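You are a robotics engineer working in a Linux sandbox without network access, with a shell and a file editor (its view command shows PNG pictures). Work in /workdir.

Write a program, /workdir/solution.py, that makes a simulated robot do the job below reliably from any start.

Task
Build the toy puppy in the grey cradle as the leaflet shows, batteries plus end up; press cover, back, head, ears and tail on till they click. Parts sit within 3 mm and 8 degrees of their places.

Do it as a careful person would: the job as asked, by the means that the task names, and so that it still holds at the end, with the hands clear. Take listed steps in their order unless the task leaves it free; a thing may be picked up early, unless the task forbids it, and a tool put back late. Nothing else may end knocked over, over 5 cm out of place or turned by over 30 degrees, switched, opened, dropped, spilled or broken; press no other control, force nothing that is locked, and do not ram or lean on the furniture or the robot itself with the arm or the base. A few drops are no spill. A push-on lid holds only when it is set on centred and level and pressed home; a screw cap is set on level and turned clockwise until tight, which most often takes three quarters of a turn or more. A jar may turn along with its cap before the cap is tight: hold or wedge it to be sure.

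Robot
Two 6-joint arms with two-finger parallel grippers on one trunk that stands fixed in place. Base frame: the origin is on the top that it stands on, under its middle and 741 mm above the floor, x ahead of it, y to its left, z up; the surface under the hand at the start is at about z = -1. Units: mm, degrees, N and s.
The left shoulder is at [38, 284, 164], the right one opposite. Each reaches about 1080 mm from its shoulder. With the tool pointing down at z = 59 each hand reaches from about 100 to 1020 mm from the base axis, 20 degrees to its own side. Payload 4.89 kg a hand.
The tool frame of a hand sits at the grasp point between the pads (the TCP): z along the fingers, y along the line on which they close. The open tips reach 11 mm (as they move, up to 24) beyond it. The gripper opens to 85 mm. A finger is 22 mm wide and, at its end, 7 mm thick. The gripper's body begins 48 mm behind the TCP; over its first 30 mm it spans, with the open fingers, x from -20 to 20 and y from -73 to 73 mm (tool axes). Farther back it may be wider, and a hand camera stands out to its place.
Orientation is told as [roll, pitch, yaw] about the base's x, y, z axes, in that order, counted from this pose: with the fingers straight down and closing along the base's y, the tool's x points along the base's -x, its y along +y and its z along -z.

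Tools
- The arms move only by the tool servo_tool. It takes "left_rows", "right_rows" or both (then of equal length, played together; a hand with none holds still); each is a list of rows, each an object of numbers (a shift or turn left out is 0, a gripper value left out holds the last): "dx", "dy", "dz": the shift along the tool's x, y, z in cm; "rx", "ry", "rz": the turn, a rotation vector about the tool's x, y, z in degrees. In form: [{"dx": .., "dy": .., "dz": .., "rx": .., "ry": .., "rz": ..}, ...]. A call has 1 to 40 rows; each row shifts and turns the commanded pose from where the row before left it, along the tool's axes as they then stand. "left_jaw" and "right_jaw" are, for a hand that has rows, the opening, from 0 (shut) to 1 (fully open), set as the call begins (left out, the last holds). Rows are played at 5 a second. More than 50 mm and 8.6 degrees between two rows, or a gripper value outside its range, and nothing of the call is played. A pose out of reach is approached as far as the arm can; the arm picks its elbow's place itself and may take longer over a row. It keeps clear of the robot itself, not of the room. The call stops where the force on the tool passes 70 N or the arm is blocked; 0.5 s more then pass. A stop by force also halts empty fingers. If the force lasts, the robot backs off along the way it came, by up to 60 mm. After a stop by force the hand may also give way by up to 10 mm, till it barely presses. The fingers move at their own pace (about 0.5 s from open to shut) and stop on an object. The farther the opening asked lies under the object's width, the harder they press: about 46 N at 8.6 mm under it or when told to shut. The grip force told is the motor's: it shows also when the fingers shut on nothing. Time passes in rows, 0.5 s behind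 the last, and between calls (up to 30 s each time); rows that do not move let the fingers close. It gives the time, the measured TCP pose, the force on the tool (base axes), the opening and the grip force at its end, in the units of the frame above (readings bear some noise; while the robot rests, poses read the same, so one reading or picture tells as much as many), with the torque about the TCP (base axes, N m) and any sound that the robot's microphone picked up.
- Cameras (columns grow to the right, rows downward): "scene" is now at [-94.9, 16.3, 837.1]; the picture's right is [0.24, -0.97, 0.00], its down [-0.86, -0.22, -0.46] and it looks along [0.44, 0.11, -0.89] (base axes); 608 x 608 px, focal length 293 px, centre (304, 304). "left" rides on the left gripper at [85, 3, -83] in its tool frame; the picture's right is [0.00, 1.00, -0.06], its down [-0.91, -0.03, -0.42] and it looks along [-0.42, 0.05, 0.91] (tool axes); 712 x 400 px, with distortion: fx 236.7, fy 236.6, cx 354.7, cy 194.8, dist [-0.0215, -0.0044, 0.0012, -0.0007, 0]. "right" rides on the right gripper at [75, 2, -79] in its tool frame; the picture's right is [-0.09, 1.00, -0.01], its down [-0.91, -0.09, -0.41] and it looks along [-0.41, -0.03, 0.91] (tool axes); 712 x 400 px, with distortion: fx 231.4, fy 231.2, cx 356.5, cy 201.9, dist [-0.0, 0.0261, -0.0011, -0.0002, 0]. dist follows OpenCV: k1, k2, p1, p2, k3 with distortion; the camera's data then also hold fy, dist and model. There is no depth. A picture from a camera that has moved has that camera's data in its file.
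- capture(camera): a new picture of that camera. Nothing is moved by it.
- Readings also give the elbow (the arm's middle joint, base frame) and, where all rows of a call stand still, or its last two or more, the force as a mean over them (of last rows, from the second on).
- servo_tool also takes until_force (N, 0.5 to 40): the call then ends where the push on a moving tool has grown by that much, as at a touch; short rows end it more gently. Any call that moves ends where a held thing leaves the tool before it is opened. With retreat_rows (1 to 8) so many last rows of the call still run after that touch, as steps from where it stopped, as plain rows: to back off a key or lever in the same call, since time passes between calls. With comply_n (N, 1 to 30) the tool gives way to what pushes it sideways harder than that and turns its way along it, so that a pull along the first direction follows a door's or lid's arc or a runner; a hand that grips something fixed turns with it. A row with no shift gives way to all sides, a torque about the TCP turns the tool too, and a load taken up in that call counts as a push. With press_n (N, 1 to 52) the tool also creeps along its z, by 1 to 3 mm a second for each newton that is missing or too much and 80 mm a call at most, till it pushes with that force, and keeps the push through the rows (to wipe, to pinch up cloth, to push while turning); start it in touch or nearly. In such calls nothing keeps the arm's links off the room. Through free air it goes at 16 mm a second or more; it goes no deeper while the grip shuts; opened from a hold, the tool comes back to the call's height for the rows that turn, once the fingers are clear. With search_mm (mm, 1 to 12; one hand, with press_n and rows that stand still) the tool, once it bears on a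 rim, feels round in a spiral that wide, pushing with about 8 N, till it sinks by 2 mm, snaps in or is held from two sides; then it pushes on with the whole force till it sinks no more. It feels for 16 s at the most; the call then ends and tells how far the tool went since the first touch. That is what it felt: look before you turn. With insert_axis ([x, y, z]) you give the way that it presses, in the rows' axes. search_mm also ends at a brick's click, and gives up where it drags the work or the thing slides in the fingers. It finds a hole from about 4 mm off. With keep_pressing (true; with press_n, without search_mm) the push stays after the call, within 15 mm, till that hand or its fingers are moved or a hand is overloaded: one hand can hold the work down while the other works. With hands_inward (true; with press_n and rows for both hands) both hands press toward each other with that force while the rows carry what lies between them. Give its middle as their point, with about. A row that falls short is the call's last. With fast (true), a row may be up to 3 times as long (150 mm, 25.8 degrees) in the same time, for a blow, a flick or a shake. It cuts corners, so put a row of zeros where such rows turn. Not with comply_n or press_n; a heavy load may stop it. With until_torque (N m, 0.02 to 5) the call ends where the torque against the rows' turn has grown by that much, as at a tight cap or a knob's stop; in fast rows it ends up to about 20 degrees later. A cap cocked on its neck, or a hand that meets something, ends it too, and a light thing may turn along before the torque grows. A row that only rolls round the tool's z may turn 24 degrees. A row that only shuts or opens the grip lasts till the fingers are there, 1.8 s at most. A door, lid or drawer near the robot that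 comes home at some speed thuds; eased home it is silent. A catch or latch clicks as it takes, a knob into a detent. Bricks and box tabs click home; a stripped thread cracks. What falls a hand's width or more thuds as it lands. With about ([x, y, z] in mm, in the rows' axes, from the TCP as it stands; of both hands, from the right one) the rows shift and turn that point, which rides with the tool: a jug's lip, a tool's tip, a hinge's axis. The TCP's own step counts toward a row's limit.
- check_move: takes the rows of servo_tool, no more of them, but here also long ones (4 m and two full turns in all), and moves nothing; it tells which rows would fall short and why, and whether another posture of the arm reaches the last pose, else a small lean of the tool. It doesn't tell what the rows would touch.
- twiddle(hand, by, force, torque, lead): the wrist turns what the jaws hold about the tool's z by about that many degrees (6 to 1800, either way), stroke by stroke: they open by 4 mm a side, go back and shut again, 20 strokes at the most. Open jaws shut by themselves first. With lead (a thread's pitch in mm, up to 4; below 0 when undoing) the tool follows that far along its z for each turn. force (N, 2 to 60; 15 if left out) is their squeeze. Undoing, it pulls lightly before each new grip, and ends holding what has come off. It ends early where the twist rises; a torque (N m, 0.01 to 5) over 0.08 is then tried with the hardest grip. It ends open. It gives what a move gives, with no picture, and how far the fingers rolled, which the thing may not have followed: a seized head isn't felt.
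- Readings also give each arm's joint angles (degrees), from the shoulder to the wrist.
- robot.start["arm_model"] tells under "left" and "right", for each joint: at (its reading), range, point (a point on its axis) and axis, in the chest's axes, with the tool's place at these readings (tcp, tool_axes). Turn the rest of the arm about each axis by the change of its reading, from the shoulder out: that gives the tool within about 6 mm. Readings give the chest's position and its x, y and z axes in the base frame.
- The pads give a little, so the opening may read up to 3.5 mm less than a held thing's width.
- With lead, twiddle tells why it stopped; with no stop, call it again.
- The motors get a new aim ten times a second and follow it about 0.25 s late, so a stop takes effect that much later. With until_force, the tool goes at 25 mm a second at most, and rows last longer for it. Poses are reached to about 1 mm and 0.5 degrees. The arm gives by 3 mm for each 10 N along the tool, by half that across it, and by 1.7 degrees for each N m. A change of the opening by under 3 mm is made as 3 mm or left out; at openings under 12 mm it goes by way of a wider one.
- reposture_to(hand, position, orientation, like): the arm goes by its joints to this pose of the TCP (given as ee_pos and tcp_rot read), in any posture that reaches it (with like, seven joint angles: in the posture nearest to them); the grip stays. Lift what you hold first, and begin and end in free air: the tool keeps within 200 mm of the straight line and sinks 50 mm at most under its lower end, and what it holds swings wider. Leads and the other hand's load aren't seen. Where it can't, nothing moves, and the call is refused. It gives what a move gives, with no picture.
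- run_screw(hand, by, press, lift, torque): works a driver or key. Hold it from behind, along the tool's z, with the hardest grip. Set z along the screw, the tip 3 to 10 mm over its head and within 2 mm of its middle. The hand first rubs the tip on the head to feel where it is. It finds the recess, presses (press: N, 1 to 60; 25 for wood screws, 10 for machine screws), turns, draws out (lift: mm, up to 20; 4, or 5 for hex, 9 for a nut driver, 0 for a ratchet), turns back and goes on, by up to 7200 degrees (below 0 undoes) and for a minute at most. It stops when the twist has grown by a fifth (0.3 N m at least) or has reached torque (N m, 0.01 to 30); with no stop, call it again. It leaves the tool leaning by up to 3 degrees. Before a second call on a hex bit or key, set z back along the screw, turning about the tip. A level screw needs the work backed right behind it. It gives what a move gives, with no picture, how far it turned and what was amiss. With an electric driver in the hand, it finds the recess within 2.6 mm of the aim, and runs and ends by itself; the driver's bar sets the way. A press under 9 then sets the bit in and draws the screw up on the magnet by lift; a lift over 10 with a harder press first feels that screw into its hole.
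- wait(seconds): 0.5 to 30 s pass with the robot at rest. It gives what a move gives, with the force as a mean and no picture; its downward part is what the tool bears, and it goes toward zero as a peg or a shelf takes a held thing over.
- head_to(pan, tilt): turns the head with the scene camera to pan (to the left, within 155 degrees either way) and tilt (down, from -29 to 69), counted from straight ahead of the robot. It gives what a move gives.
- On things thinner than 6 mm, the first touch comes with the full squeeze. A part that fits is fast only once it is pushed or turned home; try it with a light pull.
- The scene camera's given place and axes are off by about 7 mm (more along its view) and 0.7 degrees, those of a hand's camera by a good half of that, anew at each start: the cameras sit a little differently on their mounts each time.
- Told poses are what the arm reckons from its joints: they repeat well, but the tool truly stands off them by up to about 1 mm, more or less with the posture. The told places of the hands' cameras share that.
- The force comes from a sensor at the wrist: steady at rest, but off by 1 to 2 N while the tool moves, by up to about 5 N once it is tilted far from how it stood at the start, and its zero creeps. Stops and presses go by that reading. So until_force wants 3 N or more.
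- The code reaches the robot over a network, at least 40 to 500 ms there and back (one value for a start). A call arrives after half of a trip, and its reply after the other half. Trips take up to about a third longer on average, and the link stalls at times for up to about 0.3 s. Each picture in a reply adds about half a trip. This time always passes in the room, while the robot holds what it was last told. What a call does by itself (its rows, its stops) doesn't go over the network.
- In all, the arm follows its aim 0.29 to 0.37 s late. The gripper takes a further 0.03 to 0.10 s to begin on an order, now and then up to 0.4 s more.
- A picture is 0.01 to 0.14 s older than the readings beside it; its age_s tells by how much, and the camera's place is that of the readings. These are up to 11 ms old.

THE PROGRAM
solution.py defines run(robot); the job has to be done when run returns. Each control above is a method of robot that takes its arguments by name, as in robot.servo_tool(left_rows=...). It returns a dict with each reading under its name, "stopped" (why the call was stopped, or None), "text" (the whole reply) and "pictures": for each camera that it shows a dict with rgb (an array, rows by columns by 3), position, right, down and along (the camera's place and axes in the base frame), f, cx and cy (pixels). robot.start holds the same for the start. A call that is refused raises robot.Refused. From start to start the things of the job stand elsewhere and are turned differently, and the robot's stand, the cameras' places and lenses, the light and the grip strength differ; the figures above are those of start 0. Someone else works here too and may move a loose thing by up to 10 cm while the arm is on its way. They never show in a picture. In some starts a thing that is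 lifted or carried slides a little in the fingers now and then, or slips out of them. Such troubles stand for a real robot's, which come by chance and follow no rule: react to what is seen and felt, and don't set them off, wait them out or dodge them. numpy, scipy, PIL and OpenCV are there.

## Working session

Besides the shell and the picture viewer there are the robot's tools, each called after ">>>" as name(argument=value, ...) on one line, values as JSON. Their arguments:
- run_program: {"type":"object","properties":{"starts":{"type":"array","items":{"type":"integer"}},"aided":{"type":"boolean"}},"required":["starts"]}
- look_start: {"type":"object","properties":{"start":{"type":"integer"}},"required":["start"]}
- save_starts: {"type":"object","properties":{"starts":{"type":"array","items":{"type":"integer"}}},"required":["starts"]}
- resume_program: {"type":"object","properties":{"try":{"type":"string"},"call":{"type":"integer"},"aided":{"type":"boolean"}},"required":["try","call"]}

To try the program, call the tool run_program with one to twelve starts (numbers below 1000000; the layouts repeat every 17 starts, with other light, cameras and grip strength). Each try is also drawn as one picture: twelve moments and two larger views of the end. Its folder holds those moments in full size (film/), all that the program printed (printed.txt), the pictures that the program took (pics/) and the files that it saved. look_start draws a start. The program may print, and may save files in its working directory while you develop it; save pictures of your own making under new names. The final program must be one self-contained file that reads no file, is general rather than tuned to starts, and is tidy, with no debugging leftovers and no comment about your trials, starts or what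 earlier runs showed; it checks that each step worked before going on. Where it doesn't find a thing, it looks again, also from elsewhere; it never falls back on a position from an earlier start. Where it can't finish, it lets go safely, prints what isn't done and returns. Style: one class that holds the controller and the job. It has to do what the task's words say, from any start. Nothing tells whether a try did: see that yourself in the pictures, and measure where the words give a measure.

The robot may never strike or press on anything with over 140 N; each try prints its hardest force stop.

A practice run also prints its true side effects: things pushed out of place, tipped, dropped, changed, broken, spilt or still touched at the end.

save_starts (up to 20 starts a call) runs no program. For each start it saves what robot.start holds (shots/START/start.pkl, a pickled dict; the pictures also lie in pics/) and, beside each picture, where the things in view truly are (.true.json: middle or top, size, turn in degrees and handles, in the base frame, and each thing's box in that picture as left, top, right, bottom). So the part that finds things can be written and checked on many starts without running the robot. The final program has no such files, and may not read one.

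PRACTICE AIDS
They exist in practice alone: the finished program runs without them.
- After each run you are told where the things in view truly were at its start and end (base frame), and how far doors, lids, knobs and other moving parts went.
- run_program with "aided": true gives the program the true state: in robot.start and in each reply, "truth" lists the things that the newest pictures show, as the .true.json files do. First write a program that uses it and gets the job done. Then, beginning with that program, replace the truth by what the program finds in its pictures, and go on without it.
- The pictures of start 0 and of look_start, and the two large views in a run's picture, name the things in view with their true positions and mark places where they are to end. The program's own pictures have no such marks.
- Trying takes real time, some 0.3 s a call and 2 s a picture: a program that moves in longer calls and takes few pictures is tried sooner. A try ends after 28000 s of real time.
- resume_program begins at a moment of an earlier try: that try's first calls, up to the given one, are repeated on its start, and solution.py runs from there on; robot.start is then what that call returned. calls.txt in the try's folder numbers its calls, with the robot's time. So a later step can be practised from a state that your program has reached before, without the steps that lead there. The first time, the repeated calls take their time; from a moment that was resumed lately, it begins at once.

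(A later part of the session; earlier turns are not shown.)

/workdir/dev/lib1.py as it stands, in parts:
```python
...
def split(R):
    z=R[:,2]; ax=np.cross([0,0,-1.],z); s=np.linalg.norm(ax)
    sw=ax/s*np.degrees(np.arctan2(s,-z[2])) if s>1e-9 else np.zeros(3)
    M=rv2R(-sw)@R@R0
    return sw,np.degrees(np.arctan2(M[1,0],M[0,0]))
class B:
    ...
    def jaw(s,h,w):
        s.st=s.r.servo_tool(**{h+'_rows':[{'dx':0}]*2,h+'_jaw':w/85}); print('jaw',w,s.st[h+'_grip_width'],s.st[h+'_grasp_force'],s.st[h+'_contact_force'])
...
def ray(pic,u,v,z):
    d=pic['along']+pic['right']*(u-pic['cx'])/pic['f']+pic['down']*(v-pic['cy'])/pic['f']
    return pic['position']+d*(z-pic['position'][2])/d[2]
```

View /workdir/v/a.png

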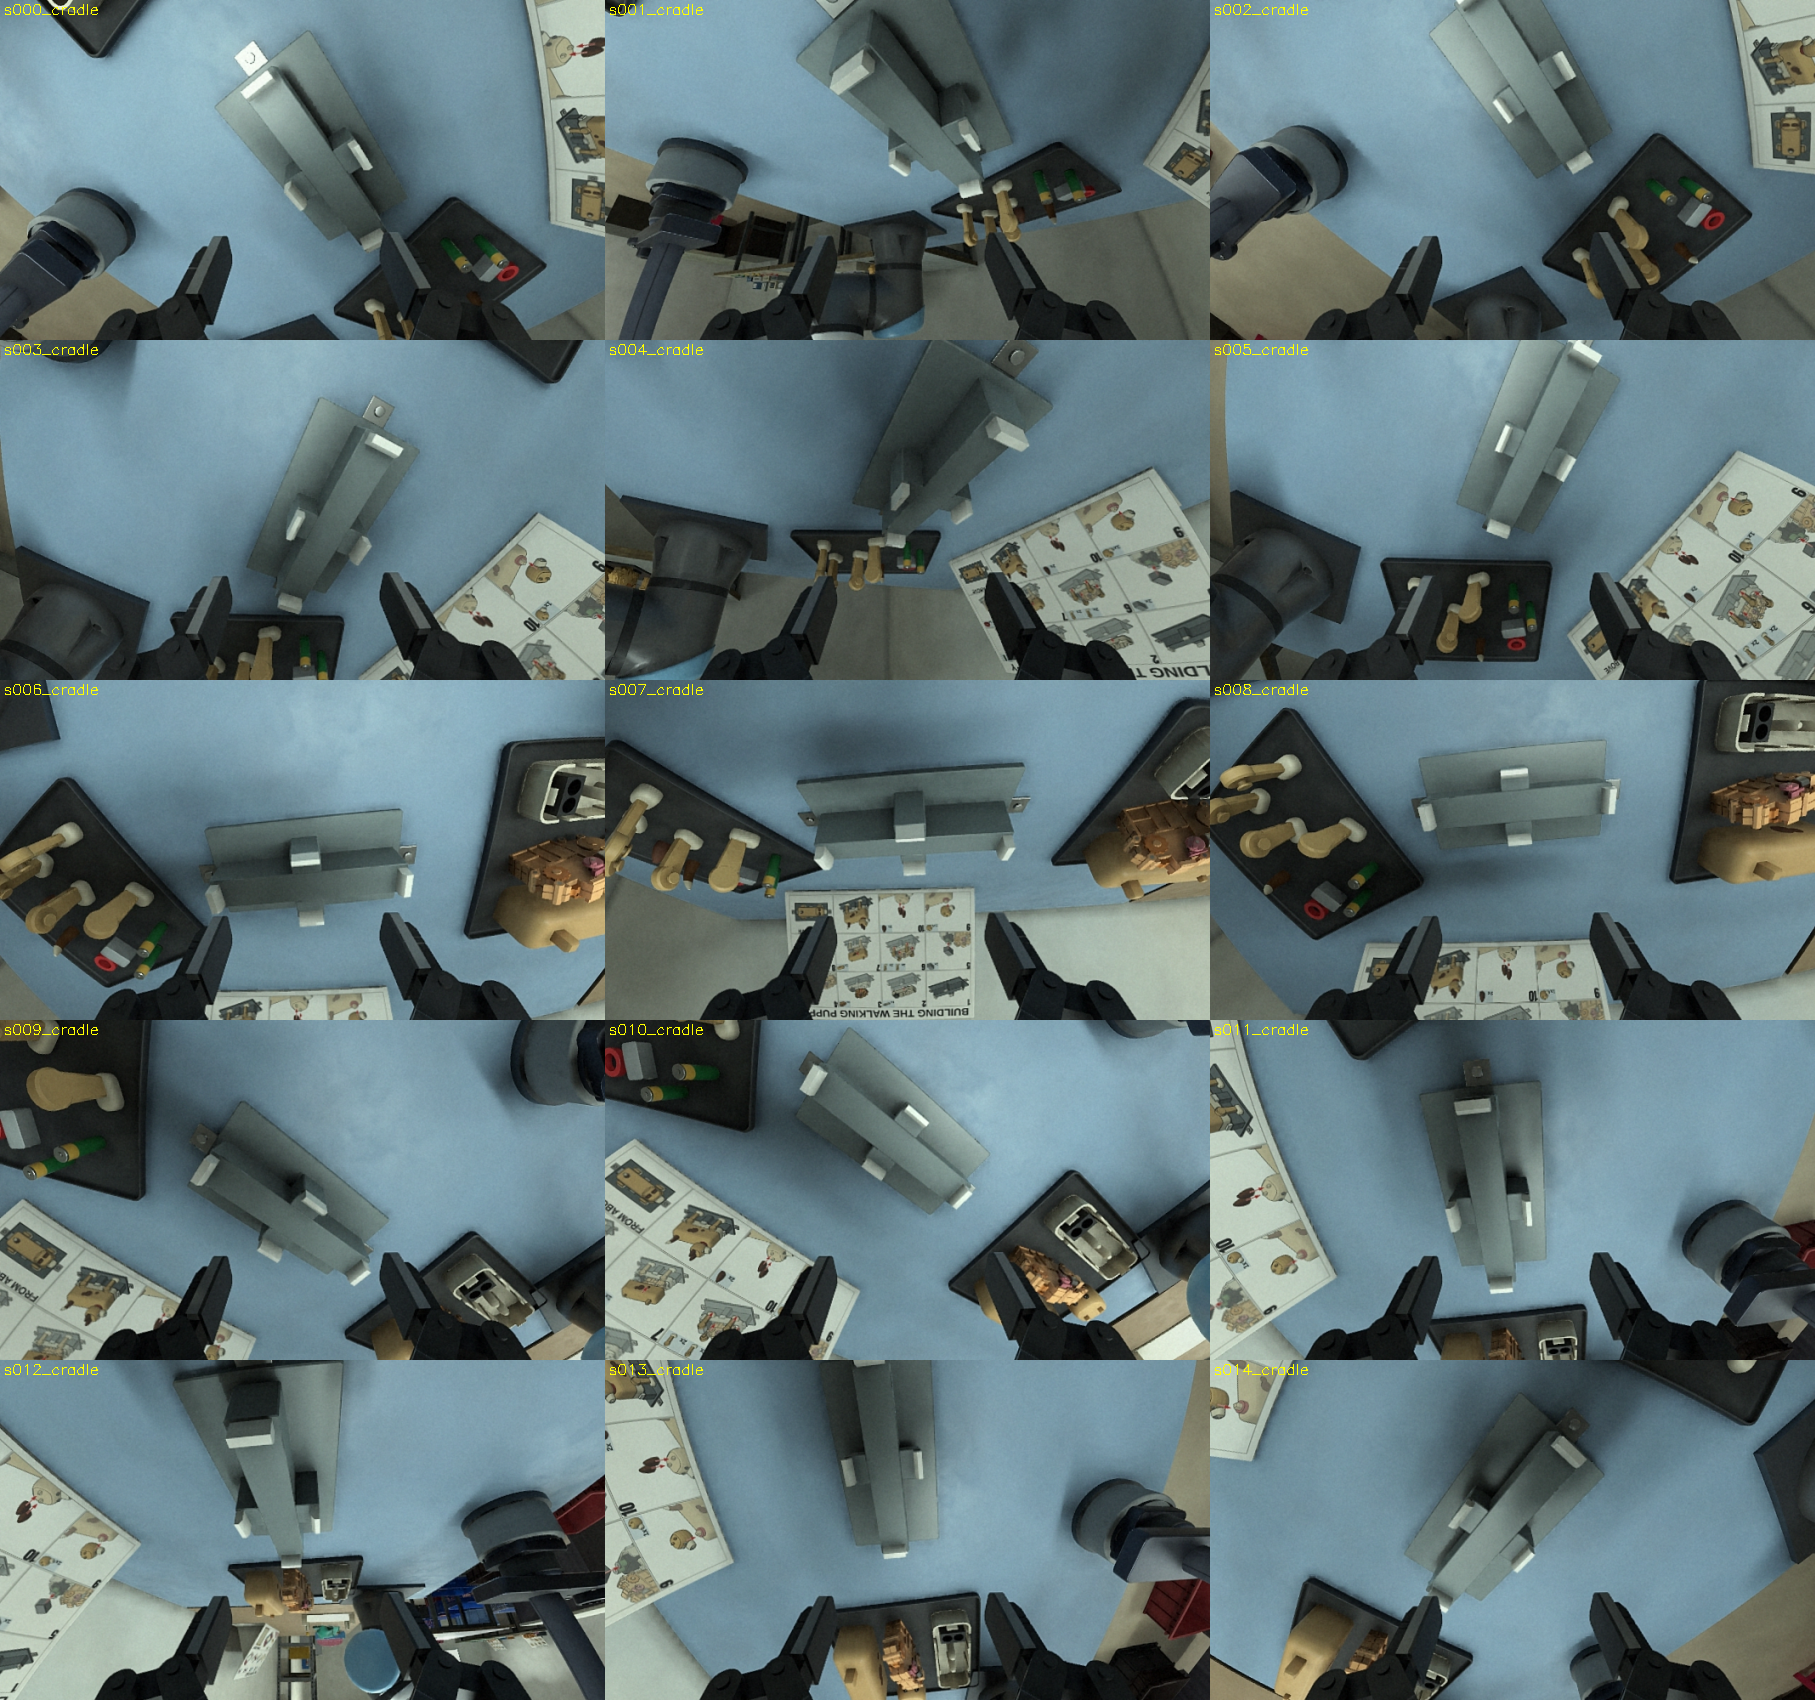

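```bash
cd /workdir; cat > dev/vis0.py <<'EOF'
import numpy as np, cv2, pickle, glob
from types import SimpleNamespace as NS
from scipy.spatial.transform import Rotation as Rot
def se3(p=(0,0,0),R=np.eye(3)):
    T=np.eye(4); T[:3,:3]=R; T[:3,3]=p; return T
def rot(v): return cv2.Rodrigues(np.radians(np.array(v,float)))[0]
def tw(x): return se3(x[:3],rot(x[3:6]))
def xf(T,P): return P@T[:3,:3].T+T[:3,3]
inv=np.linalg.inv
def load(f):
    p=pickle.load(open(f,'rb'))
    Rc=np.c_[p['right'],p['down'],p['along']]; U,_,Vt=np.linalg.svd(Rc)
    v=NS(name=f.split('/')[-1][:-4],hand=p['cam'],rgb=p['rgb'],told=se3(p['position'],U@Vt),f=np.array([p['f'],p.get('fy',p['f'])]),c=np.array([p['cx'],p['cy']]),k=np.array(p.get('dist',np.zeros(5))),truth=p['truth'],raw=p)
    v.T=v.told; v.img=cv2.GaussianBlur(p['rgb'].astype(np.float32),(0,0),0.6)
    if 'tool' in p: v.tool=se3(*p['tool']); v.jaw=p['jaw']
    return v
def proj(v,P):
    z=np.maximum(P[...,2],1); x,y=P[...,0]/z,P[...,1]/z; r=np.minimum(x*x+y*y,6.); k=v.k; g=1+k[0]*r+k[1]*r*r
    return np.stack([x*g+2*k[2]*x*y+k[3]*(r+2*x*x),y*g+k[2]*(r+2*y*y)+2*k[3]*x*y],-1)*v.f+v.c
def rays(v,uv):
    K=np.array([[v.f[0],0,v.c[0]],[0,v.f[1],v.c[1]],[0,0,1]]); n=cv2.undistortPoints(np.array(uv,float).reshape(-1,1,2),K,v.k)[:,0]
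    d=np.c_[n,np.ones(len(n))]@v.T[:3,:3].T; return d/np.linalg.norm(d,axis=1)[:,None]
def ortho(v,T,xr,yr,res):
    X,Y=np.meshgrid(np.arange(*xr,res),np.arange(*yr,res)[::-1]); uv=proj(v,xf(inv(v.T)@T,np.stack([X,Y,0*X],-1))).astype(np.float32)
    return cv2.remap(v.rgb,uv[...,0],uv[...,1],cv2.INTER_CUBIC)[...,::-1].copy()
def tile(ims,c):
    h=max(i.shape[0] for i in ims); w=max(i.shape[1] for i in ims); ims=[cv2.copyMakeBorder(i,0,h-i.shape[0],0,w-i.shape[1],0) for i in ims]
    while len(ims)%c: ims.append(ims[0]*0)
    return np.vstack([np.hstack(ims[i:i+c]) for i in range(0,len(ims),c)])
# ---- meshes
def loft(rings,mat,caps=(True,True)):
    rings=np.array(rings,float); m,n=rings.shape[:2]; V=list(rings.reshape(-1,3)); F=[];M=[]
    mats=[mat]*(m-1) if isinstance(mat,str) else mat
    for j in range(m-1):
        for i in range(n):
            a,b=j*n+i,j*n+(i+1)%n; F+=[(a,b,b+n),(a,b+n,a+n)]; M+=[mats[j]]*2
    for j,c in ((0,caps[0]),(m-1,caps[1])):
        if c:
            V.append(rings[j].mean(0))
            for i in range(n):
                a,b=j*n+i,j*n+(i+1)%n; F.append((a,b,len(V)-1) if j else (b,a,len(V)-1)); M.append(c if isinstance(c,str) else mats[min(j,m-2)])
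    return np.array(V),np.array(F),M
def rect(x0,x1,y0,y1,z): return [(x0,y0,z),(x1,y0,z),(x1,y1,z),(x0,y1,z)]
def box(x0,x1,y0,y1,z0,z1,mat): return loft([rect(x0,x1,y0,y1,z0),rect(x0,x1,y0,y1,z1)],mat)
def oval(a,b,z,x=0,y=0,e=2,n=20):
    t=np.arange(n)*2*np.pi/n; c,s=np.cos(t),np.sin(t); r=(abs(c)**e+abs(s)**e)**(-1/e)
    return np.c_[x+a*r*c,y+b*r*s,z+0*t]
def rrect(a,b,r,z,x=0,y=0,n=5):
    return [(x+sx*(a-r)+r*np.cos(t),y+sy*(b-r)+r*np.sin(t),z) for q,(sx,sy) in enumerate(((1,1),(-1,1),(-1,-1),(1,-1))) for t in (q+np.linspace(0,1,n))*np.pi/2]
def moved(p,x): return xf(tw(x),p[0]),p[1],p[2]
def verts(pieces): return np.vstack([p[0] for p in pieces])
def mesh(pieces):
    off=np.cumsum([0]+[len(p[0]) for p in pieces]); V=verts(pieces); F=np.vstack([p[1]+o for p,o in zip(pieces,off)]); M=np.array(sum([p[2] for p in pieces],[]))
    N=np.cross(V[F[:,1]]-V[F[:,0]],V[F[:,2]]-V[F[:,0]]); N/=np.linalg.norm(N,axis=1)[:,None]+1e-12
    d={(f[i],f[(i+1)%3]):j for j,f in enumerate(F.tolist()) for i in range(3)}
    E=np.array([(a,b,j,d[b,a]) for (a,b),j in d.items() if a<b and (b,a) in d])
    cs=(N[E[:,2]]*N[E[:,3]]).sum(1); mark=(cs<0.80)|(M[E[:,2]]!=M[E[:,3]]); keep=(cs<0.99999)|mark
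    return NS(V=V,F=F,N=N,M=M,E=E[keep],mark=mark[keep],D=(N*V[F[:,0]]).sum(1))
def ext(w): return 11+np.sqrt(57.15**2-(w/2-6)**2)-43.97
def gripper(w):
    e=ext(w); h=w/2
    f=[box(-12,12,h-.7,h+9,e-39,e+1,'k'),loft([rect(-21,21,10,75,-60),rect(-21,21,h-1,h+30,e-45),rect(-15,15,h-1,h+26,e-34),rect(-9,9,h+4,h+16,e-3)],'k')]
    return mesh(f+[moved(p,[0,0,0,0,0,180]) for p in f]+[box(-22,22,-45,45,-80,-48,'k')])
def tris(m,C):
    eye=inv(C)[:3,3]; T=xf(C,m.V)[m.F[m.N@eye>m.D]]; return T[(T[:,:,2]>5).all(1)]
def depth(T,q):
    """nearest depth and triangle along normalised rays q"""
    p=T[:,:,:2]/T[:,:,2:]; idx=np.nonzero((p.max(1)>q.min(0)).all(1)&(p.min(1)<q.max(0)).all(1)&(abs(np.linalg.det(T))>1e-6))[0]
    if not len(idx): return np.full(len(q),1e9),np.full(len(q),-1)
    A=inv(T[idx]).astype(np.float32); Q=np.c_[q,np.ones(len(q))].astype(np.float32)
    a,b,c=(Q@A[:,:,i].T for i in range(3)); w=np.where((a>=0)&(b>=0)&(c>=0),a+b+c,1e-9); j=w.argmax(1); w=w[np.arange(len(q)),j]
    return 1/w,np.where(w>1e-8,idx[j],-1)
def samples(v,m,T,others=(),gap=3.,crease=True):
    C=inv(v.T)@T; eye=inv(C)[:3,3]; fr=m.N@eye>m.D; a,b=fr[m.E[:,2]],fr[m.E[:,3]]
    sel=(a!=b)|(a&b&m.mark&crease); E=m.E[sel].copy(); sw=~a[sel]; E[sw]=E[sw][:,[1,0,3,2]]; cont=(a!=b)[sel]
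    Vc=xf(C,m.V); uv=proj(v,Vc); L=np.minimum(np.linalg.norm(uv[E[:,0]]-uv[E[:,1]],axis=1),500); cum=np.r_[0,np.cumsum(L)]
    s=np.arange(gap/2,cum[-1],gap); i=np.searchsorted(cum,s)-1; t=((s-cum[i])/L[i]); E=E[i]; cont=cont[i]
    za,zb=np.maximum(Vc[E[:,0],2],1),np.maximum(Vc[E[:,1],2],1); t=(t*za/(t*za+(1-t)*zb))[:,None]
    P=Vc[E[:,0]]*(1-t)+Vc[E[:,1]]*t; d=Vc[E[:,1]]-Vc[E[:,0]]; d/=np.linalg.norm(d,axis=1)[:,None]; u=proj(v,P); g=proj(v,P+d*.05)-u; g/=np.linalg.norm(g,axis=1)[:,None]+1e-12
    n=np.c_[-g[:,1],g[:,0]]; H,W=v.rgb.shape[:2]
    ok=(P[:,2]>20)&(u>4).all(1)&(u<[W-5,H-5]).all(1)&(np.hypot(P[:,0],P[:,1])<1.7*P[:,2])
    if ok.any():
        q=P[:,:2]/np.maximum(P[:,2:],1); own=tris(m,C); k=np.nonzero(ok)[0]
        ok[k]&=depth(own,q[k]+n[k]*.3/v.f)[0]>P[k,2]-1.5
        oth=[tris(mo,inv(v.T)@To) for mo,To in others]
        if hasattr(v,'tool'):
            if not hasattr(v,'grip'): v.grip=gripper(v.jaw)
            oth.append(tris(v.grip,inv(v.T)@v.tool))
        if oth:
            oth=np.vstack(oth)
            for sg in (-2,2): ok[k]&=depth(oth,q[k]+n[k]*sg/v.f)[0]>P[k,2]-4
    return NS(a=E[ok,0],b=E[ok,1],t=t[ok],u=u[ok],n=n[ok],cont=cont[ok],mat=m.M[E[ok,2]])
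def peaks(v,S,L,K=3):
    ts=np.arange(-L-1,L+1.01,.5); g=np.c_[S.n[:,1],-S.n[:,0]]; pr=0
    for o in (-1,0,1):
        uv=(S.u[:,None]+o*g[:,None]+ts[:,None]*S.n[:,None]).astype(np.float32); pr=pr+cv2.remap(v.img,uv[...,0],uv[...,1],cv2.INTER_CUBIC,borderMode=cv2.BORDER_REPLICATE)/3
    d=pr[:,2:]-pr[:,:-2]; lum=d.mean(2,keepdims=True); s=np.sqrt(lum[...,0]**2+1.5*((d-lum)**2).sum(2))
    l,c,r=s[:,:-2],s[:,1:-1],s[:,2:]; pk=np.where((c>l)&(c>=r),c,0); pos=ts[2:-2]+.25*(l-r)/np.minimum(l-2*c+r,-1e-6)
    j=np.argsort(-pk,axis=1)[:,:K]; S.pos=np.take_along_axis(pos,j,1); S.str=np.take_along_axis(pk,j,1); S.pos[S.str==0]=99
def fit(items,x0,sig,setup,sched=((6,3),(3,1.2),(2,.6)),verbose=True,crease=True,gap=3.):
    """items: (view,key); setup(x)->({key:(pieces,T)}, [camT])"""
    x=np.array(x0,float); sig=np.array(sig,float); free=np.nonzero(sig>0)[0]
    def apply(x):
        O=setup(x); return {k:(verts(p) if isinstance(p,list) else p.V,T) for k,(p,T) in O.items()}
    for L,sc in sched:
        O=setup(x); cache={}; Ms={k:(cache.setdefault(id(p),None) or cache.__setitem__(id(p),mesh(p) if isinstance(p,list) else p) or cache[id(p)],T) for k,(p,T) in O.items()}; SS=[]
        for v,k,oth in items:
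            S=samples(v,*Ms[k],[Ms[o] for o in oth],crease=crease,gap=gap)
            if len(S.u): peaks(v,S,L); SS.append((v,k,S))
        def offs(x):
            O=apply(x); return np.concatenate([((proj(v,xf(inv(v.T)@O[k][1],O[k][0][S.a]*(1-S.t)+O[k][0][S.b]*S.t))-S.u)*S.n).sum(1) for v,k,S in SS])
        pos=np.vstack([S.pos for _,_,S in SS]); st=np.vstack([S.str for _,_,S in SS]); q=st**2/(st**2+4**2)*np.minimum(1,st/(.5*st.max(1,keepdims=True)+1e-6))
        o0=offs(x); J=np.stack([(offs(x+np.eye(len(x))[i]*min(sig[i],1)*.01)-o0)/(min(sig[i],1)*.01) for i in free],1); dx=np.zeros(len(free))
        for it in range(8):
            r=pos-(o0+J@dx)[:,None]; w=q/(1+(r/sc)**2)**2; j=w.argmax(1); r=r[np.arange(len(j)),j]; w=w.max(1)
            Hs=J.T@(J*w[:,None])+np.diag(1/sig[free]**2); dx+=np.linalg.solve(Hs,J.T@(w*r)-(x[free]+dx-np.array(x0)[free])/sig[free]**2)
        x[free]+=dx
        if verbose: print('L',L,'n',len(r),'w %.2f'%w.mean(),'rms %.2f'%np.sqrt((w*r*r).sum()/w.sum()))
    k0=0
    for v,k,S in SS: S.r=r[k0:k0+len(S.u)]; S.w=w[k0:k0+len(S.u)]; k0+=len(S.u)
    sd=np.zeros(len(x)); sd[free]=np.sqrt(np.diag(inv(Hs)))
    return x,sd,SS
def overlay(v,objs,size=460,others=(),gam=.75,pad=10,gap=2.,crop=None,draw=True):
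    U=[samples(v,m,T,[o for o in objs if o[1] is not T]+list(others),gap=gap) for m,T in objs]; u=np.vstack([S.u for S in U])
    if not len(u): return np.zeros((size,size,3),np.uint8)
    c=(u.max(0)+u.min(0))/2; h=(u.max(0)-u.min(0)).max()/2+pad
    if crop is not None:
        P=xf(inv(v.T),np.array(crop[0],float)); c=proj(v,P); h=crop[1]*v.f[0]/P[2]
    k=-size/2/h
    im=cv2.warpAffine((255*(v.rgb[...,::-1]/255.)**gam).astype(np.uint8),np.array([[k,0,size/2-k*c[0]],[0,k,size/2-k*c[1]]]),(size,size),flags=cv2.INTER_CUBIC)
    if draw:
      for S in U:
        for p,ct in zip((S.u-c)*k+size/2,S.cont): cv2.circle(im,(int(p[0]*16),int(p[1]*16)),10,(0,0,255) if ct else (255,0,255),-1,cv2.LINE_AA,4)
    cv2.putText(im,v.name,(3,12),0,.4,(0,255,255),1); return im
EOF
cat > dev/t1.py <<'EOF'
import sys; sys.path.insert(0,'dev')
from vis0 import *
V=[load(f) for f in sorted(glob.glob('runs/008_start14/s*cradle.pkl'))]
def tri(obs):
    A=0;b=0
    for i,u,w in obs:
        d=rays(V[i],[((u%605)/.85,(w%340)/.85)])[0]; M=np.eye(3)-np.outer(d,d); A=A+M;b=b+M@V[i].T[:3,3]
    return np.linalg.solve(A,b).round(1)
print(tri([(0,310,31),(3,419,446),(8,1600,833)]),tri([(0,215,106),(3,320,398),(8,1604,741)]),tri([(8,1420,759),(6,207,828),(11,1538,1081)]))
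print('guides',tri([(0,257,86),(3,383,448),(8,1613,798)]),tri([(8,1424,818),(11,1472,1109),(10,1815,1081)]),tri([(0,362,154),(8,1518,839),(11,1452,1218)]),tri([(0,293,197),(8,1514,773),(11,1530,1213)]))
ims=[cv2.resize(V[i].rgb[y-50:y+50,x-70:x+70][::-1,::-1,::-1],None,fx=4,fy=4,interpolation=cv2.INTER_CUBIC) for i,x,y in((1,290,85),(1,390,170),(4,470,110),(12,295,85),(12,330,185),(7,460,190))]
cv2.imwrite('v/a.png',tile(ims,3))
EOF
python3 dev/t1.py
```

```text
[356.1  33.1  -2.1] [247.9  22.8   2.1] [ 263.9 -180.8   -4.1]
guides [300.8  14.1  58.3] [ 295.6 -144.2  200.4] [342.9 -71.9  52. ] [275.8 -75.7  54.7]
```

View /workdir/v/a.png

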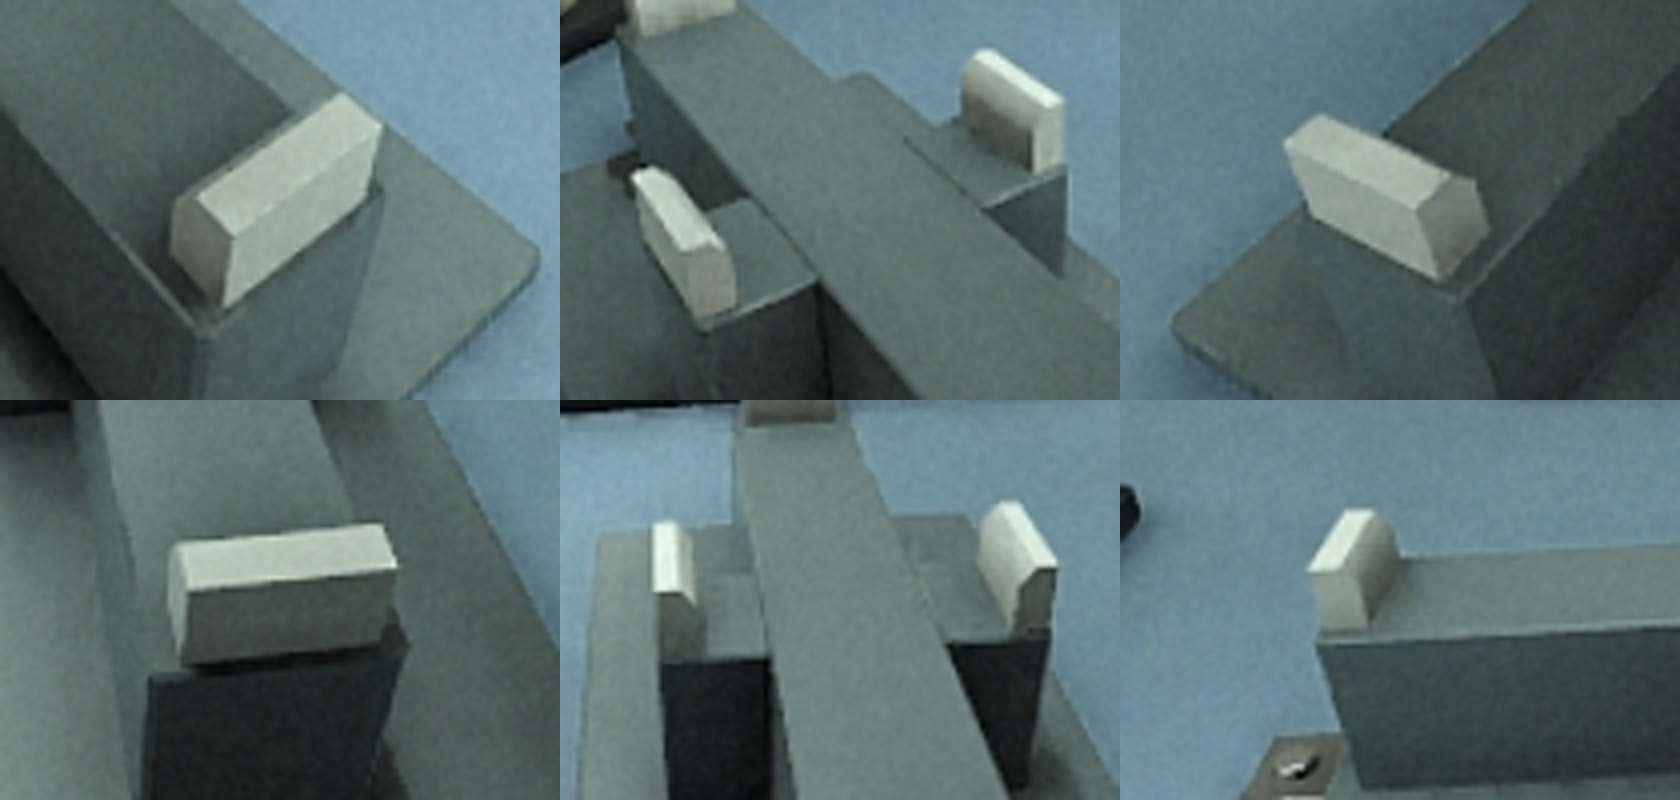

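```bash
cd /workdir; cat > dev/t2.py <<'EOF'
import sys; sys.path.insert(0,'dev')
from vis0 import *
np.set_printoptions(precision=2,suppress=True,linewidth=180)
V=[load(f) for f in sorted(glob.glob('runs/008_start14/s*cradle.pkl'))]
P=dict(a=102,b=54,t=5,ra=98,rb=14.5,rh=46,sa=12,sb=38,sh=44,e0=88,e1=96,ew=12,eh=62,ec=3,ed=4,g0=31,g1=37,gw=12,gh=60,gc=3,gd=4)
def guide(x0,x1,w,z0,z1,c,d): return loft([rect(x0,x1,-w,w,z0),rect(x0,x1,-w,w,z1-d),rect(x0+c,x1,-w,w,z1)],'w')
def cradle(p):
    p=NS(**dict(zip(P,p))); e=guide(p.e0,p.e1,p.ew,p.rh,p.eh,p.ec,p.ed); g=guide(p.g0,p.g1,p.gw,p.sh,p.gh,p.gc,p.gd)
    return [box(-p.a,p.a,-p.b,p.b,-p.t,0,'g'),box(-p.ra,p.ra,-p.rb,p.rb,0,p.rh,'g'),box(-p.sa,p.sa,-p.sb,p.sb,0,p.sh,'g'),e,moved(e,[0,0,0,0,0,180]),moved(g,[0,0,0,0,0,90]),moved(g,[0,0,0,0,0,-90])]
for v in V: v.f0=v.f; v.c0=v.c
def setup(x):
    for v in V:
        c=x[6:15] if v.hand=='right' else x[15:24]
        v.T=v.tool@tw(c)@inv(v.tool)@v.told; v.f=v.f0*(1+c[6]/100); v.c=v.c0+c[7:9]
    return {'c':(cradle(x[24:]),se3(x[:3],rot([x[3],x[4],0])@rot([0,0,x[5]])))}
x=np.r_[310,-74,-2,0,0,94.5,np.zeros(18),list(P.values())]
cs=[4,4,4,.5,.5,.5,0,0,0]
items=[(v,'c',[]) for v in V]
x,sd,SS=fit(items,x,np.r_[9,9,9,0,0,5,cs,cs,np.ones(len(P))*.3],setup,((14,8),(10,5),(6,3),(5,2)))
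x,sd,SS=fit(items,x,np.r_[9,9,9,0,0,5,cs,cs,np.ones(len(P))*2],setup,((5,2),(4,1.5),(3,1),(2,.6)))
print(x[:24]); 
x1=x
cs=[4,4,4,.5,.5,.5,1,2,2]
x,sd,SS=fit(items,x,np.r_[9,9,9,1,1,5,cs,cs,np.ones(len(P))*2],setup,((3,1),(2,.6),(2,.6)))
print(x[:24],sd[:24]); print(dict(zip(P,x[24:].round(2).tolist())))
pickle.dump(x,open('dev/c14.pk','wb'))
p,T=setup(x)['c']; m=mesh(p)
for v in V:
    y,sd,S=fit([(v,'c',[])],np.zeros(6),[2,2,2,0,0,1],lambda y:{'c':(m,se3(y[:3])@T@tw([0,0,0,*y[3:]]))},((3,1),(2,.5)),verbose=False)
    print(v.name,y[[0,1,2,5]],'%.2f'%np.sqrt((S[0][2].w*S[0][2].r**2).sum()/S[0][2].w.sum()),np.array(v.raw['q']).round(),(inv(v.tool)@v.told)[:3,3])
cv2.imwrite('v/a.png',tile([overlay(V[i],[(m,T)],600) for i in (1,4,7,12,22,30)],3))
EOF
time python3 dev/t2.py
```

```text
L 14 n 24489 w 0.83 rms 1.32
L 10 n 26624 w 0.81 rms 0.86
L 6 n 24512 w 0.76 rms 0.66
L 5 n 25583 w 0.72 rms 0.51
L 5 n 24487 w 0.72 rms 0.51
L 4 n 25421 w 0.69 rms 0.43
L 3 n 25421 w 0.61 rms 0.36
L 2 n 24498 w 0.49 rms 0.28
[309.42 -73.89  -2.6    0.     0.    94.71   3.88   0.52  -2.27  -0.11  -0.21  -0.47   0.     0.     0.    -3.74   2.12   7.61   0.08  -0.09  -0.23   0.     0.     0.  ]
L 3 n 24495 w 0.61 rms 0.36
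L 2 n 24542 w 0.49 rms 0.28
L 2 n 24523 w 0.49 rms 0.28
[309.44 -73.92  -2.55  -0.06  -0.01  94.7    4.05   0.41  -1.94  -0.08  -0.11  -0.46  -0.05  -0.25  -0.61  -3.58   1.96   9.08   0.13   0.04  -0.2   -0.57  -0.19  -0.79] [0.02 0.02 0.07 0.02 0.02 0.03 0.13 0.1  0.31 0.04 0.05 0.03 0.11 0.21 0.31 0.16 0.17 0.39 0.06 0.06 0.03 0.16 0.22 0.26]
{'a': 106.56, 'b': 57.43, 't': 6.0, 'ra': 97.58, 'rb': 16.13, 'rh': 41.15, 'sa': 14.08, 'sb': 37.11, 'sh': 41.33, 'e0': 90.34, 'e1': 96.57, 'ew': 12.33, 'eh': 56.15, 'ec': 2.99, 'ed': 0.13, 'g0': 33.0, 'g1': 37.29, 'gw': 12.35, 'gh': 56.12, 'gc': 3.14, 'gd': 0.07}
s000_cradle [ 0.3   0.06  0.2  -0.02] 0.20 [ 38.  -4.   0. 126. 122.  90. 158.] [ 84.79  -1.99 -80.35]
s001_cradle [-0.02 -0.11 -0.07  0.01] 0.26 [ 45.  20.   0.  95.  81.  98. 167.] [ 84.82  -1.79 -80.39]
s002_cradle [ 0.04 -0.01  0.41  0.06] 0.20 [ 34. -20.   0. 130. 111.  90. 154.] [ 84.96  -2.13 -80.4 ]
s003_cradle [ 0.01 -0.    0.19  0.01] 0.22 [ 39.  -6.   0. 127. 121.  90.  99.] [ 84.64  -2.03 -80.49]
s004_cradle [ 0.1  -0.    0.2  -0.02] 0.23 [ 61.  11.   0. 112. 103. 120. 126.] [ 84.49  -2.32 -80.53]
s005_cradle [ 0.04 -0.11  0.07  0.02] 0.19 [ 29. -14.   0. 126. 113.  90.  89.] [ 84.95  -1.8  -80.35]
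s006_cradle [ 0.57 -0.01 -0.36 -0.02] 0.23 [ 38.  -7.   0. 128. 121.  90.  39.] [ 84.55  -2.14 -80.34]
s007_cradle [ 0.24  0.11 -0.12 -0.  ] 0.23 [ 61.  -7.   0. 142. 154. 120.  56.] [ 84.69  -2.3  -80.3 ]
s008_cradle [-0.04 -0.16 -0.    0.05] 0.21 [ 33.  -4.   0. 119. 114.  90.  32.] [ 84.84  -2.15 -80.25]
s009_cradle [ 0.3  -0.06 -0.32 -0.  ] 0.23 [ 37.  -8.   0. 129. 121.  90.  -8.] [ 84.71  -2.27 -80.59]
s010_cradle [-0.06  0.03 -0.06  0.04] 0.20 [ 38.  -1.   0. 115. 114.  90.  -6.] [ 84.98  -2.14 -80.34]
s011_cradle [ 0.11  0.04 -0.24 -0.  ] 0.25 [ 36.  -7.   0. 129. 122.  90. -54.] [ 84.73  -2.24 -80.59]
s012_cradle [ 0.2   0.19 -0.44 -0.01] 0.24 [  5. -26.   0. 149. 127.  55. -84.] [ 84.75  -2.28 -80.33]
s013_cradle [ 0.15 -0.04  0.02  0.1 ] 0.25 [ 44.  -2.   0. 116. 114.  90. -46.] [ 85.12  -1.99 -80.15]
s014_cradle [-0.06 -0.02  0.13 -0.03] 0.24 [ 36.  -6.   0. 128. 122.  90. -99.] [ 84.85  -2.12 -80.5 ]
s015_cradle [ 0.04  0.1  -0.29 -0.04] 0.26 [  12.   -4.    0.  127.  102.   62. -129.] [ 84.75  -2.   -80.08]
s016_cradle [-0.04  0.02  0.06  0.06] 0.20 [ 46.  -7.   0. 121. 114.  90. -89.] [ 84.85  -2.12 -80.39]
s017_cradle [0.21 0.22 0.04 0.03] 0.25 [  37.   -5.    0.  127.  122.   90. -143.] [ 84.66  -2.04 -80.44]
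s018_cradle [ 0.02  0.18 -0.04  0.03] 0.24 [  26.   13.    0.  106.   86.   76. -159.] [ 84.85  -2.26 -80.54]
s019_cradle [0.03 0.1  0.07 0.03] 0.21 [  44.  -14.    0.  127.  113.   90. -136.] [ 85.    -2.19 -80.3 ]
s026_cradle [-0.31 -0.07  0.13 -0.01] 0.20 [ 51.  14.   0. 106. 120.  90. 171.] [ 84.82   5.24 -83.59]
s027_cradle [-0.4   0.04  0.28 -0.03] 0.21 [ 50.   2.   0. 113. 115.  90. 170.] [ 84.56   5.09 -83.99]
s028_cradle [-0.56  0.15  0.15  0.03] 0.21 [ 52.  13.   0. 107. 120.  90. 112.] [ 84.54   4.89 -84.05]
s029_cradle [-0.32 -0.18 -0.24 -0.01] 0.20 [ 67.  30.   0.  84.  91. 117. 133.] [ 84.67   4.82 -84.06]
s030_cradle [-0.29  0.25  0.4  -0.02] 0.20 [ 45.   5.   0. 109. 115.  90. 105.] [ 84.28   4.98 -84.07]
s031_cradle [-0.13 -0.08 -0.13 -0.04] 0.23 [ 52.  12.   0. 108. 120.  90.  53.] [ 84.14   4.69 -84.13]
s032_cradle [-0.34  0.18 -0.17  0.01] 0.22 [ 70.  13.   0. 120. 146. 123.  66.] [ 84.42   4.72 -84.28]
s033_cradle [-0.27 -0.21  0.2  -0.  ] 0.22 [ 47.  13.   0. 100. 113.  90.  47.] [ 84.75   4.56 -83.76]
s034_cradle [-0.42 -0.11  0.39  0.08] 0.23 [ 52.  11.   0. 110. 121.  90.   7.] [ 84.22   4.6  -84.  ]
s035_cradle [-0.08  0.21  0.22  0.03] 0.21 [ 55.   3.   0. 138. 176.  96.   8.] [ 84.3    4.94 -84.18]
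s036_cradle [-0.3  -0.33  0.54  0.02] 0.20 [ 51.  17.   0.  95. 112.  90.   6.] [ 84.29   4.53 -83.91]
s037_cradle [-0.13  0.12  0.52  0.04] 0.19 [ 51.  11.   0. 110. 121.  90. -39.] [ 84.39   4.65 -84.3 ]
s038_cradle [ 0.04  0.22  0.2  -0.03] 0.22 [ 33.  -0.   0. 138. 158.  61. -51.] [ 84.52   5.01 -84.22]
s039_cradle [-0.34 -0.11  0.28 -0.03] 0.24 [ 55.  16.   0.  96. 112.  90. -35.] [ 84.6   4.8 -84. ]
s040_cradle [-0.23 -0.1   0.16 -0.01] 0.20 [ 50.  12.   0. 109. 121.  90. -85.] [ 84.65   5.01 -84.24]
s041_cradle [-0.38  0.3   0.02 -0.11] 0.23 [  30.   10.    0.  116.  115.   56. -108.] [ 84.37   4.55 -84.1 ]
s042_cradle [-0.26 -0.16  0.4  -0.03] 0.20 [ 58.  12.   0. 101. 113.  90. -78.] [ 84.22   4.88 -84.14]
s043_cradle [-0.07  0.08  0.02  0.09] 0.22 [  50.   13.    0.  108.  120.   90. -130.] [ 84.72   4.64 -83.98]
s044_cradle [-0.17 -0.05 -0.02 -0.04] 0.23 [  38.   26.    0.   88.   85.   69. -147.] [ 84.58   4.94 -84.  ]
s045_cradle [-0.16  0.13  0.62  0.03] 0.18 [  56.    6.    0.  108.  115.   90. -124.] [ 84.6    4.79 -84.08]
real	0m6.722s
user	0m7.840s
sys	0m0.185s
```

View /workdir/v/a.png

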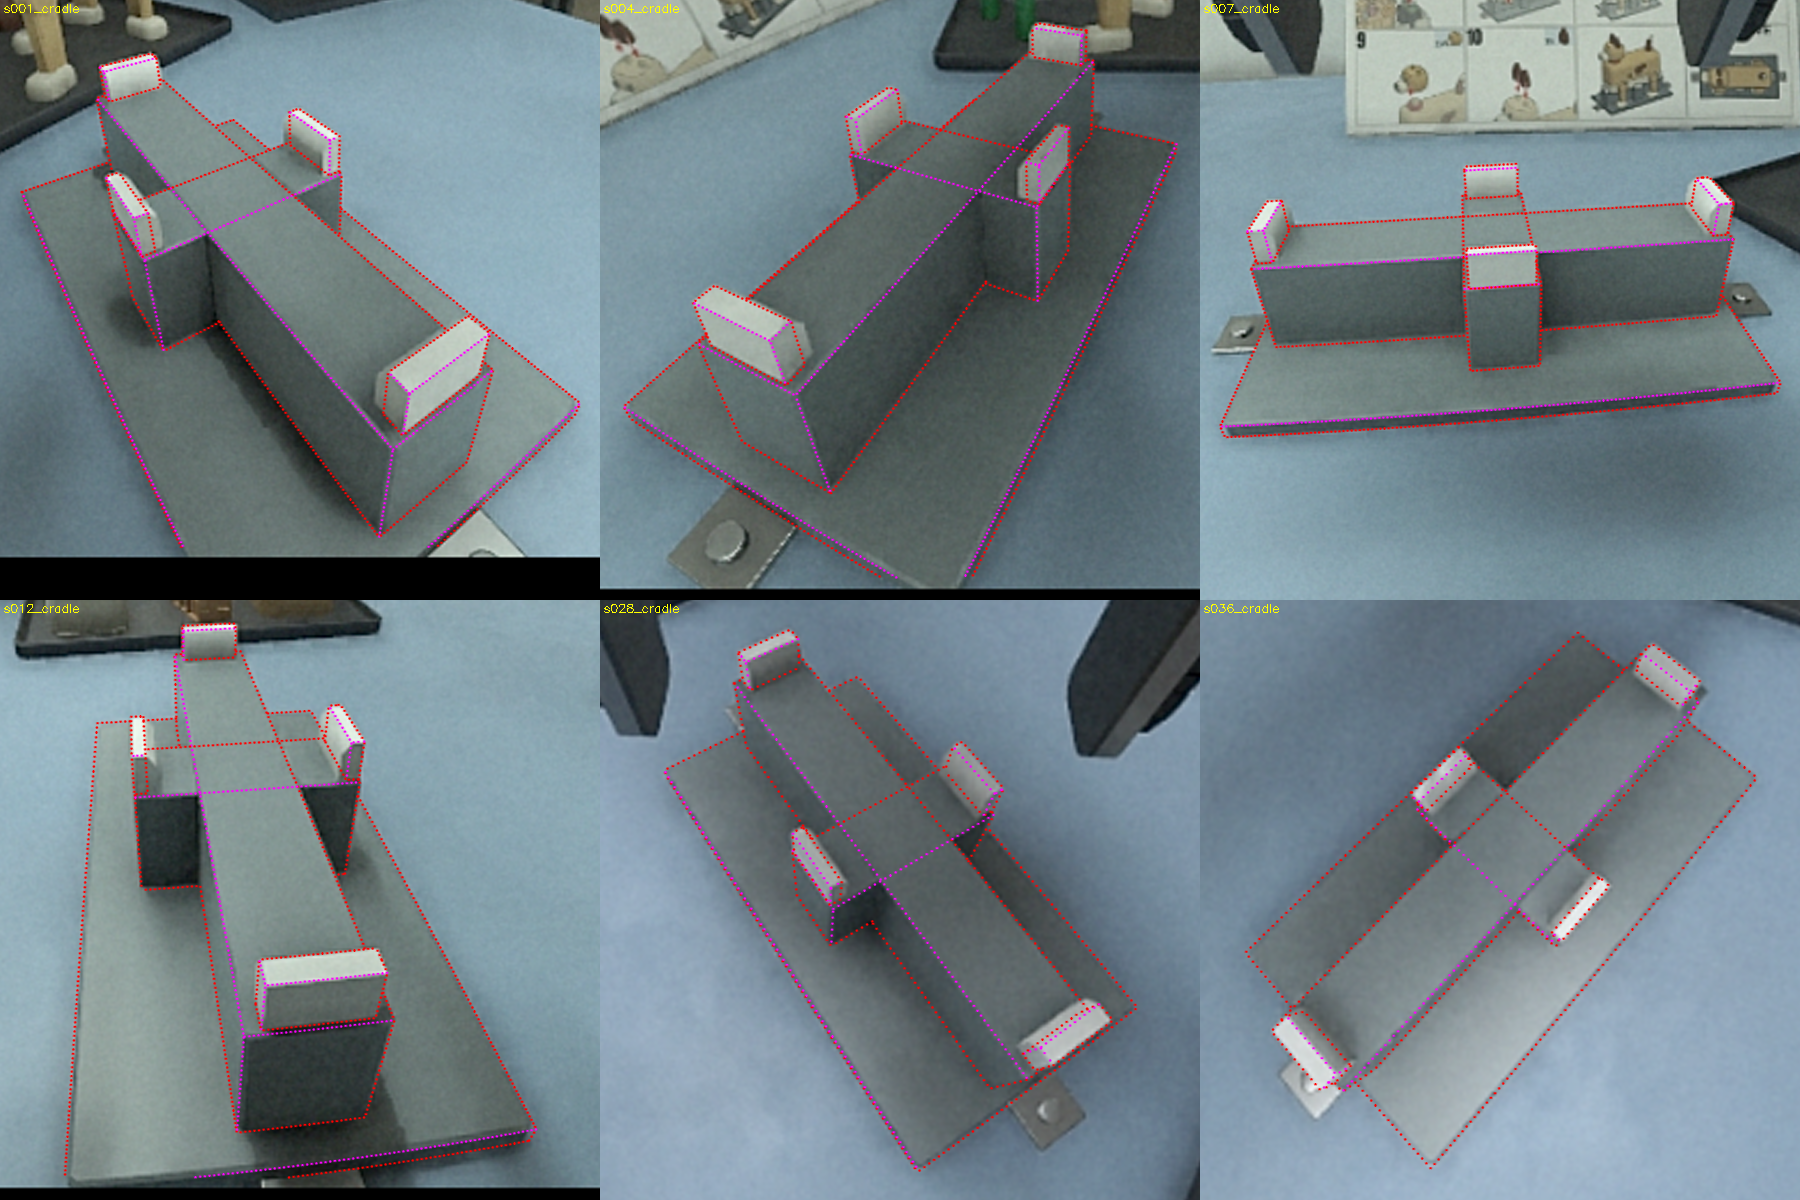

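```bash
cd /workdir; cat > dev/t3.py <<'EOF'
import sys; sys.path.insert(0,'dev')
from vis0 import *
np.set_printoptions(precision=2,suppress=True,linewidth=180)
x=pickle.load(open('dev/c14.pk','rb'))
V=[load(f) for f in sorted(glob.glob('runs/008_start14/s*jaw.pkl'))]+[load('runs/008_start14/s010_cradle.pkl'),load('runs/008_start14/s036_cradle.pkl')]
ims=[]
for v in V:
    c=[3.88,0.52,-2.27,-0.11,-0.21,-0.47] if v.hand=='right' else [-3.74,2.12,7.61,0.08,-0.09,-0.23]
    v.T=v.tool@tw(c)@inv(v.tool)@v.told; T=v.tool; del v.tool
    e=ext(v.jaw); h=v.jaw/2
    f=[box(-11,11,h,h+7,e-37,e,'k')]
    ims.append(overlay(v,[(mesh(f+[moved(p,[0,0,0,0,0,180]) for p in f]),T)],620,gam=.55,gap=3))
cv2.imwrite('v/a.png',tile([ims[i] for i in (12,2,4,5,8,10)],3))
EOF
python3 dev/t3.py
```

```text
(no output)
```

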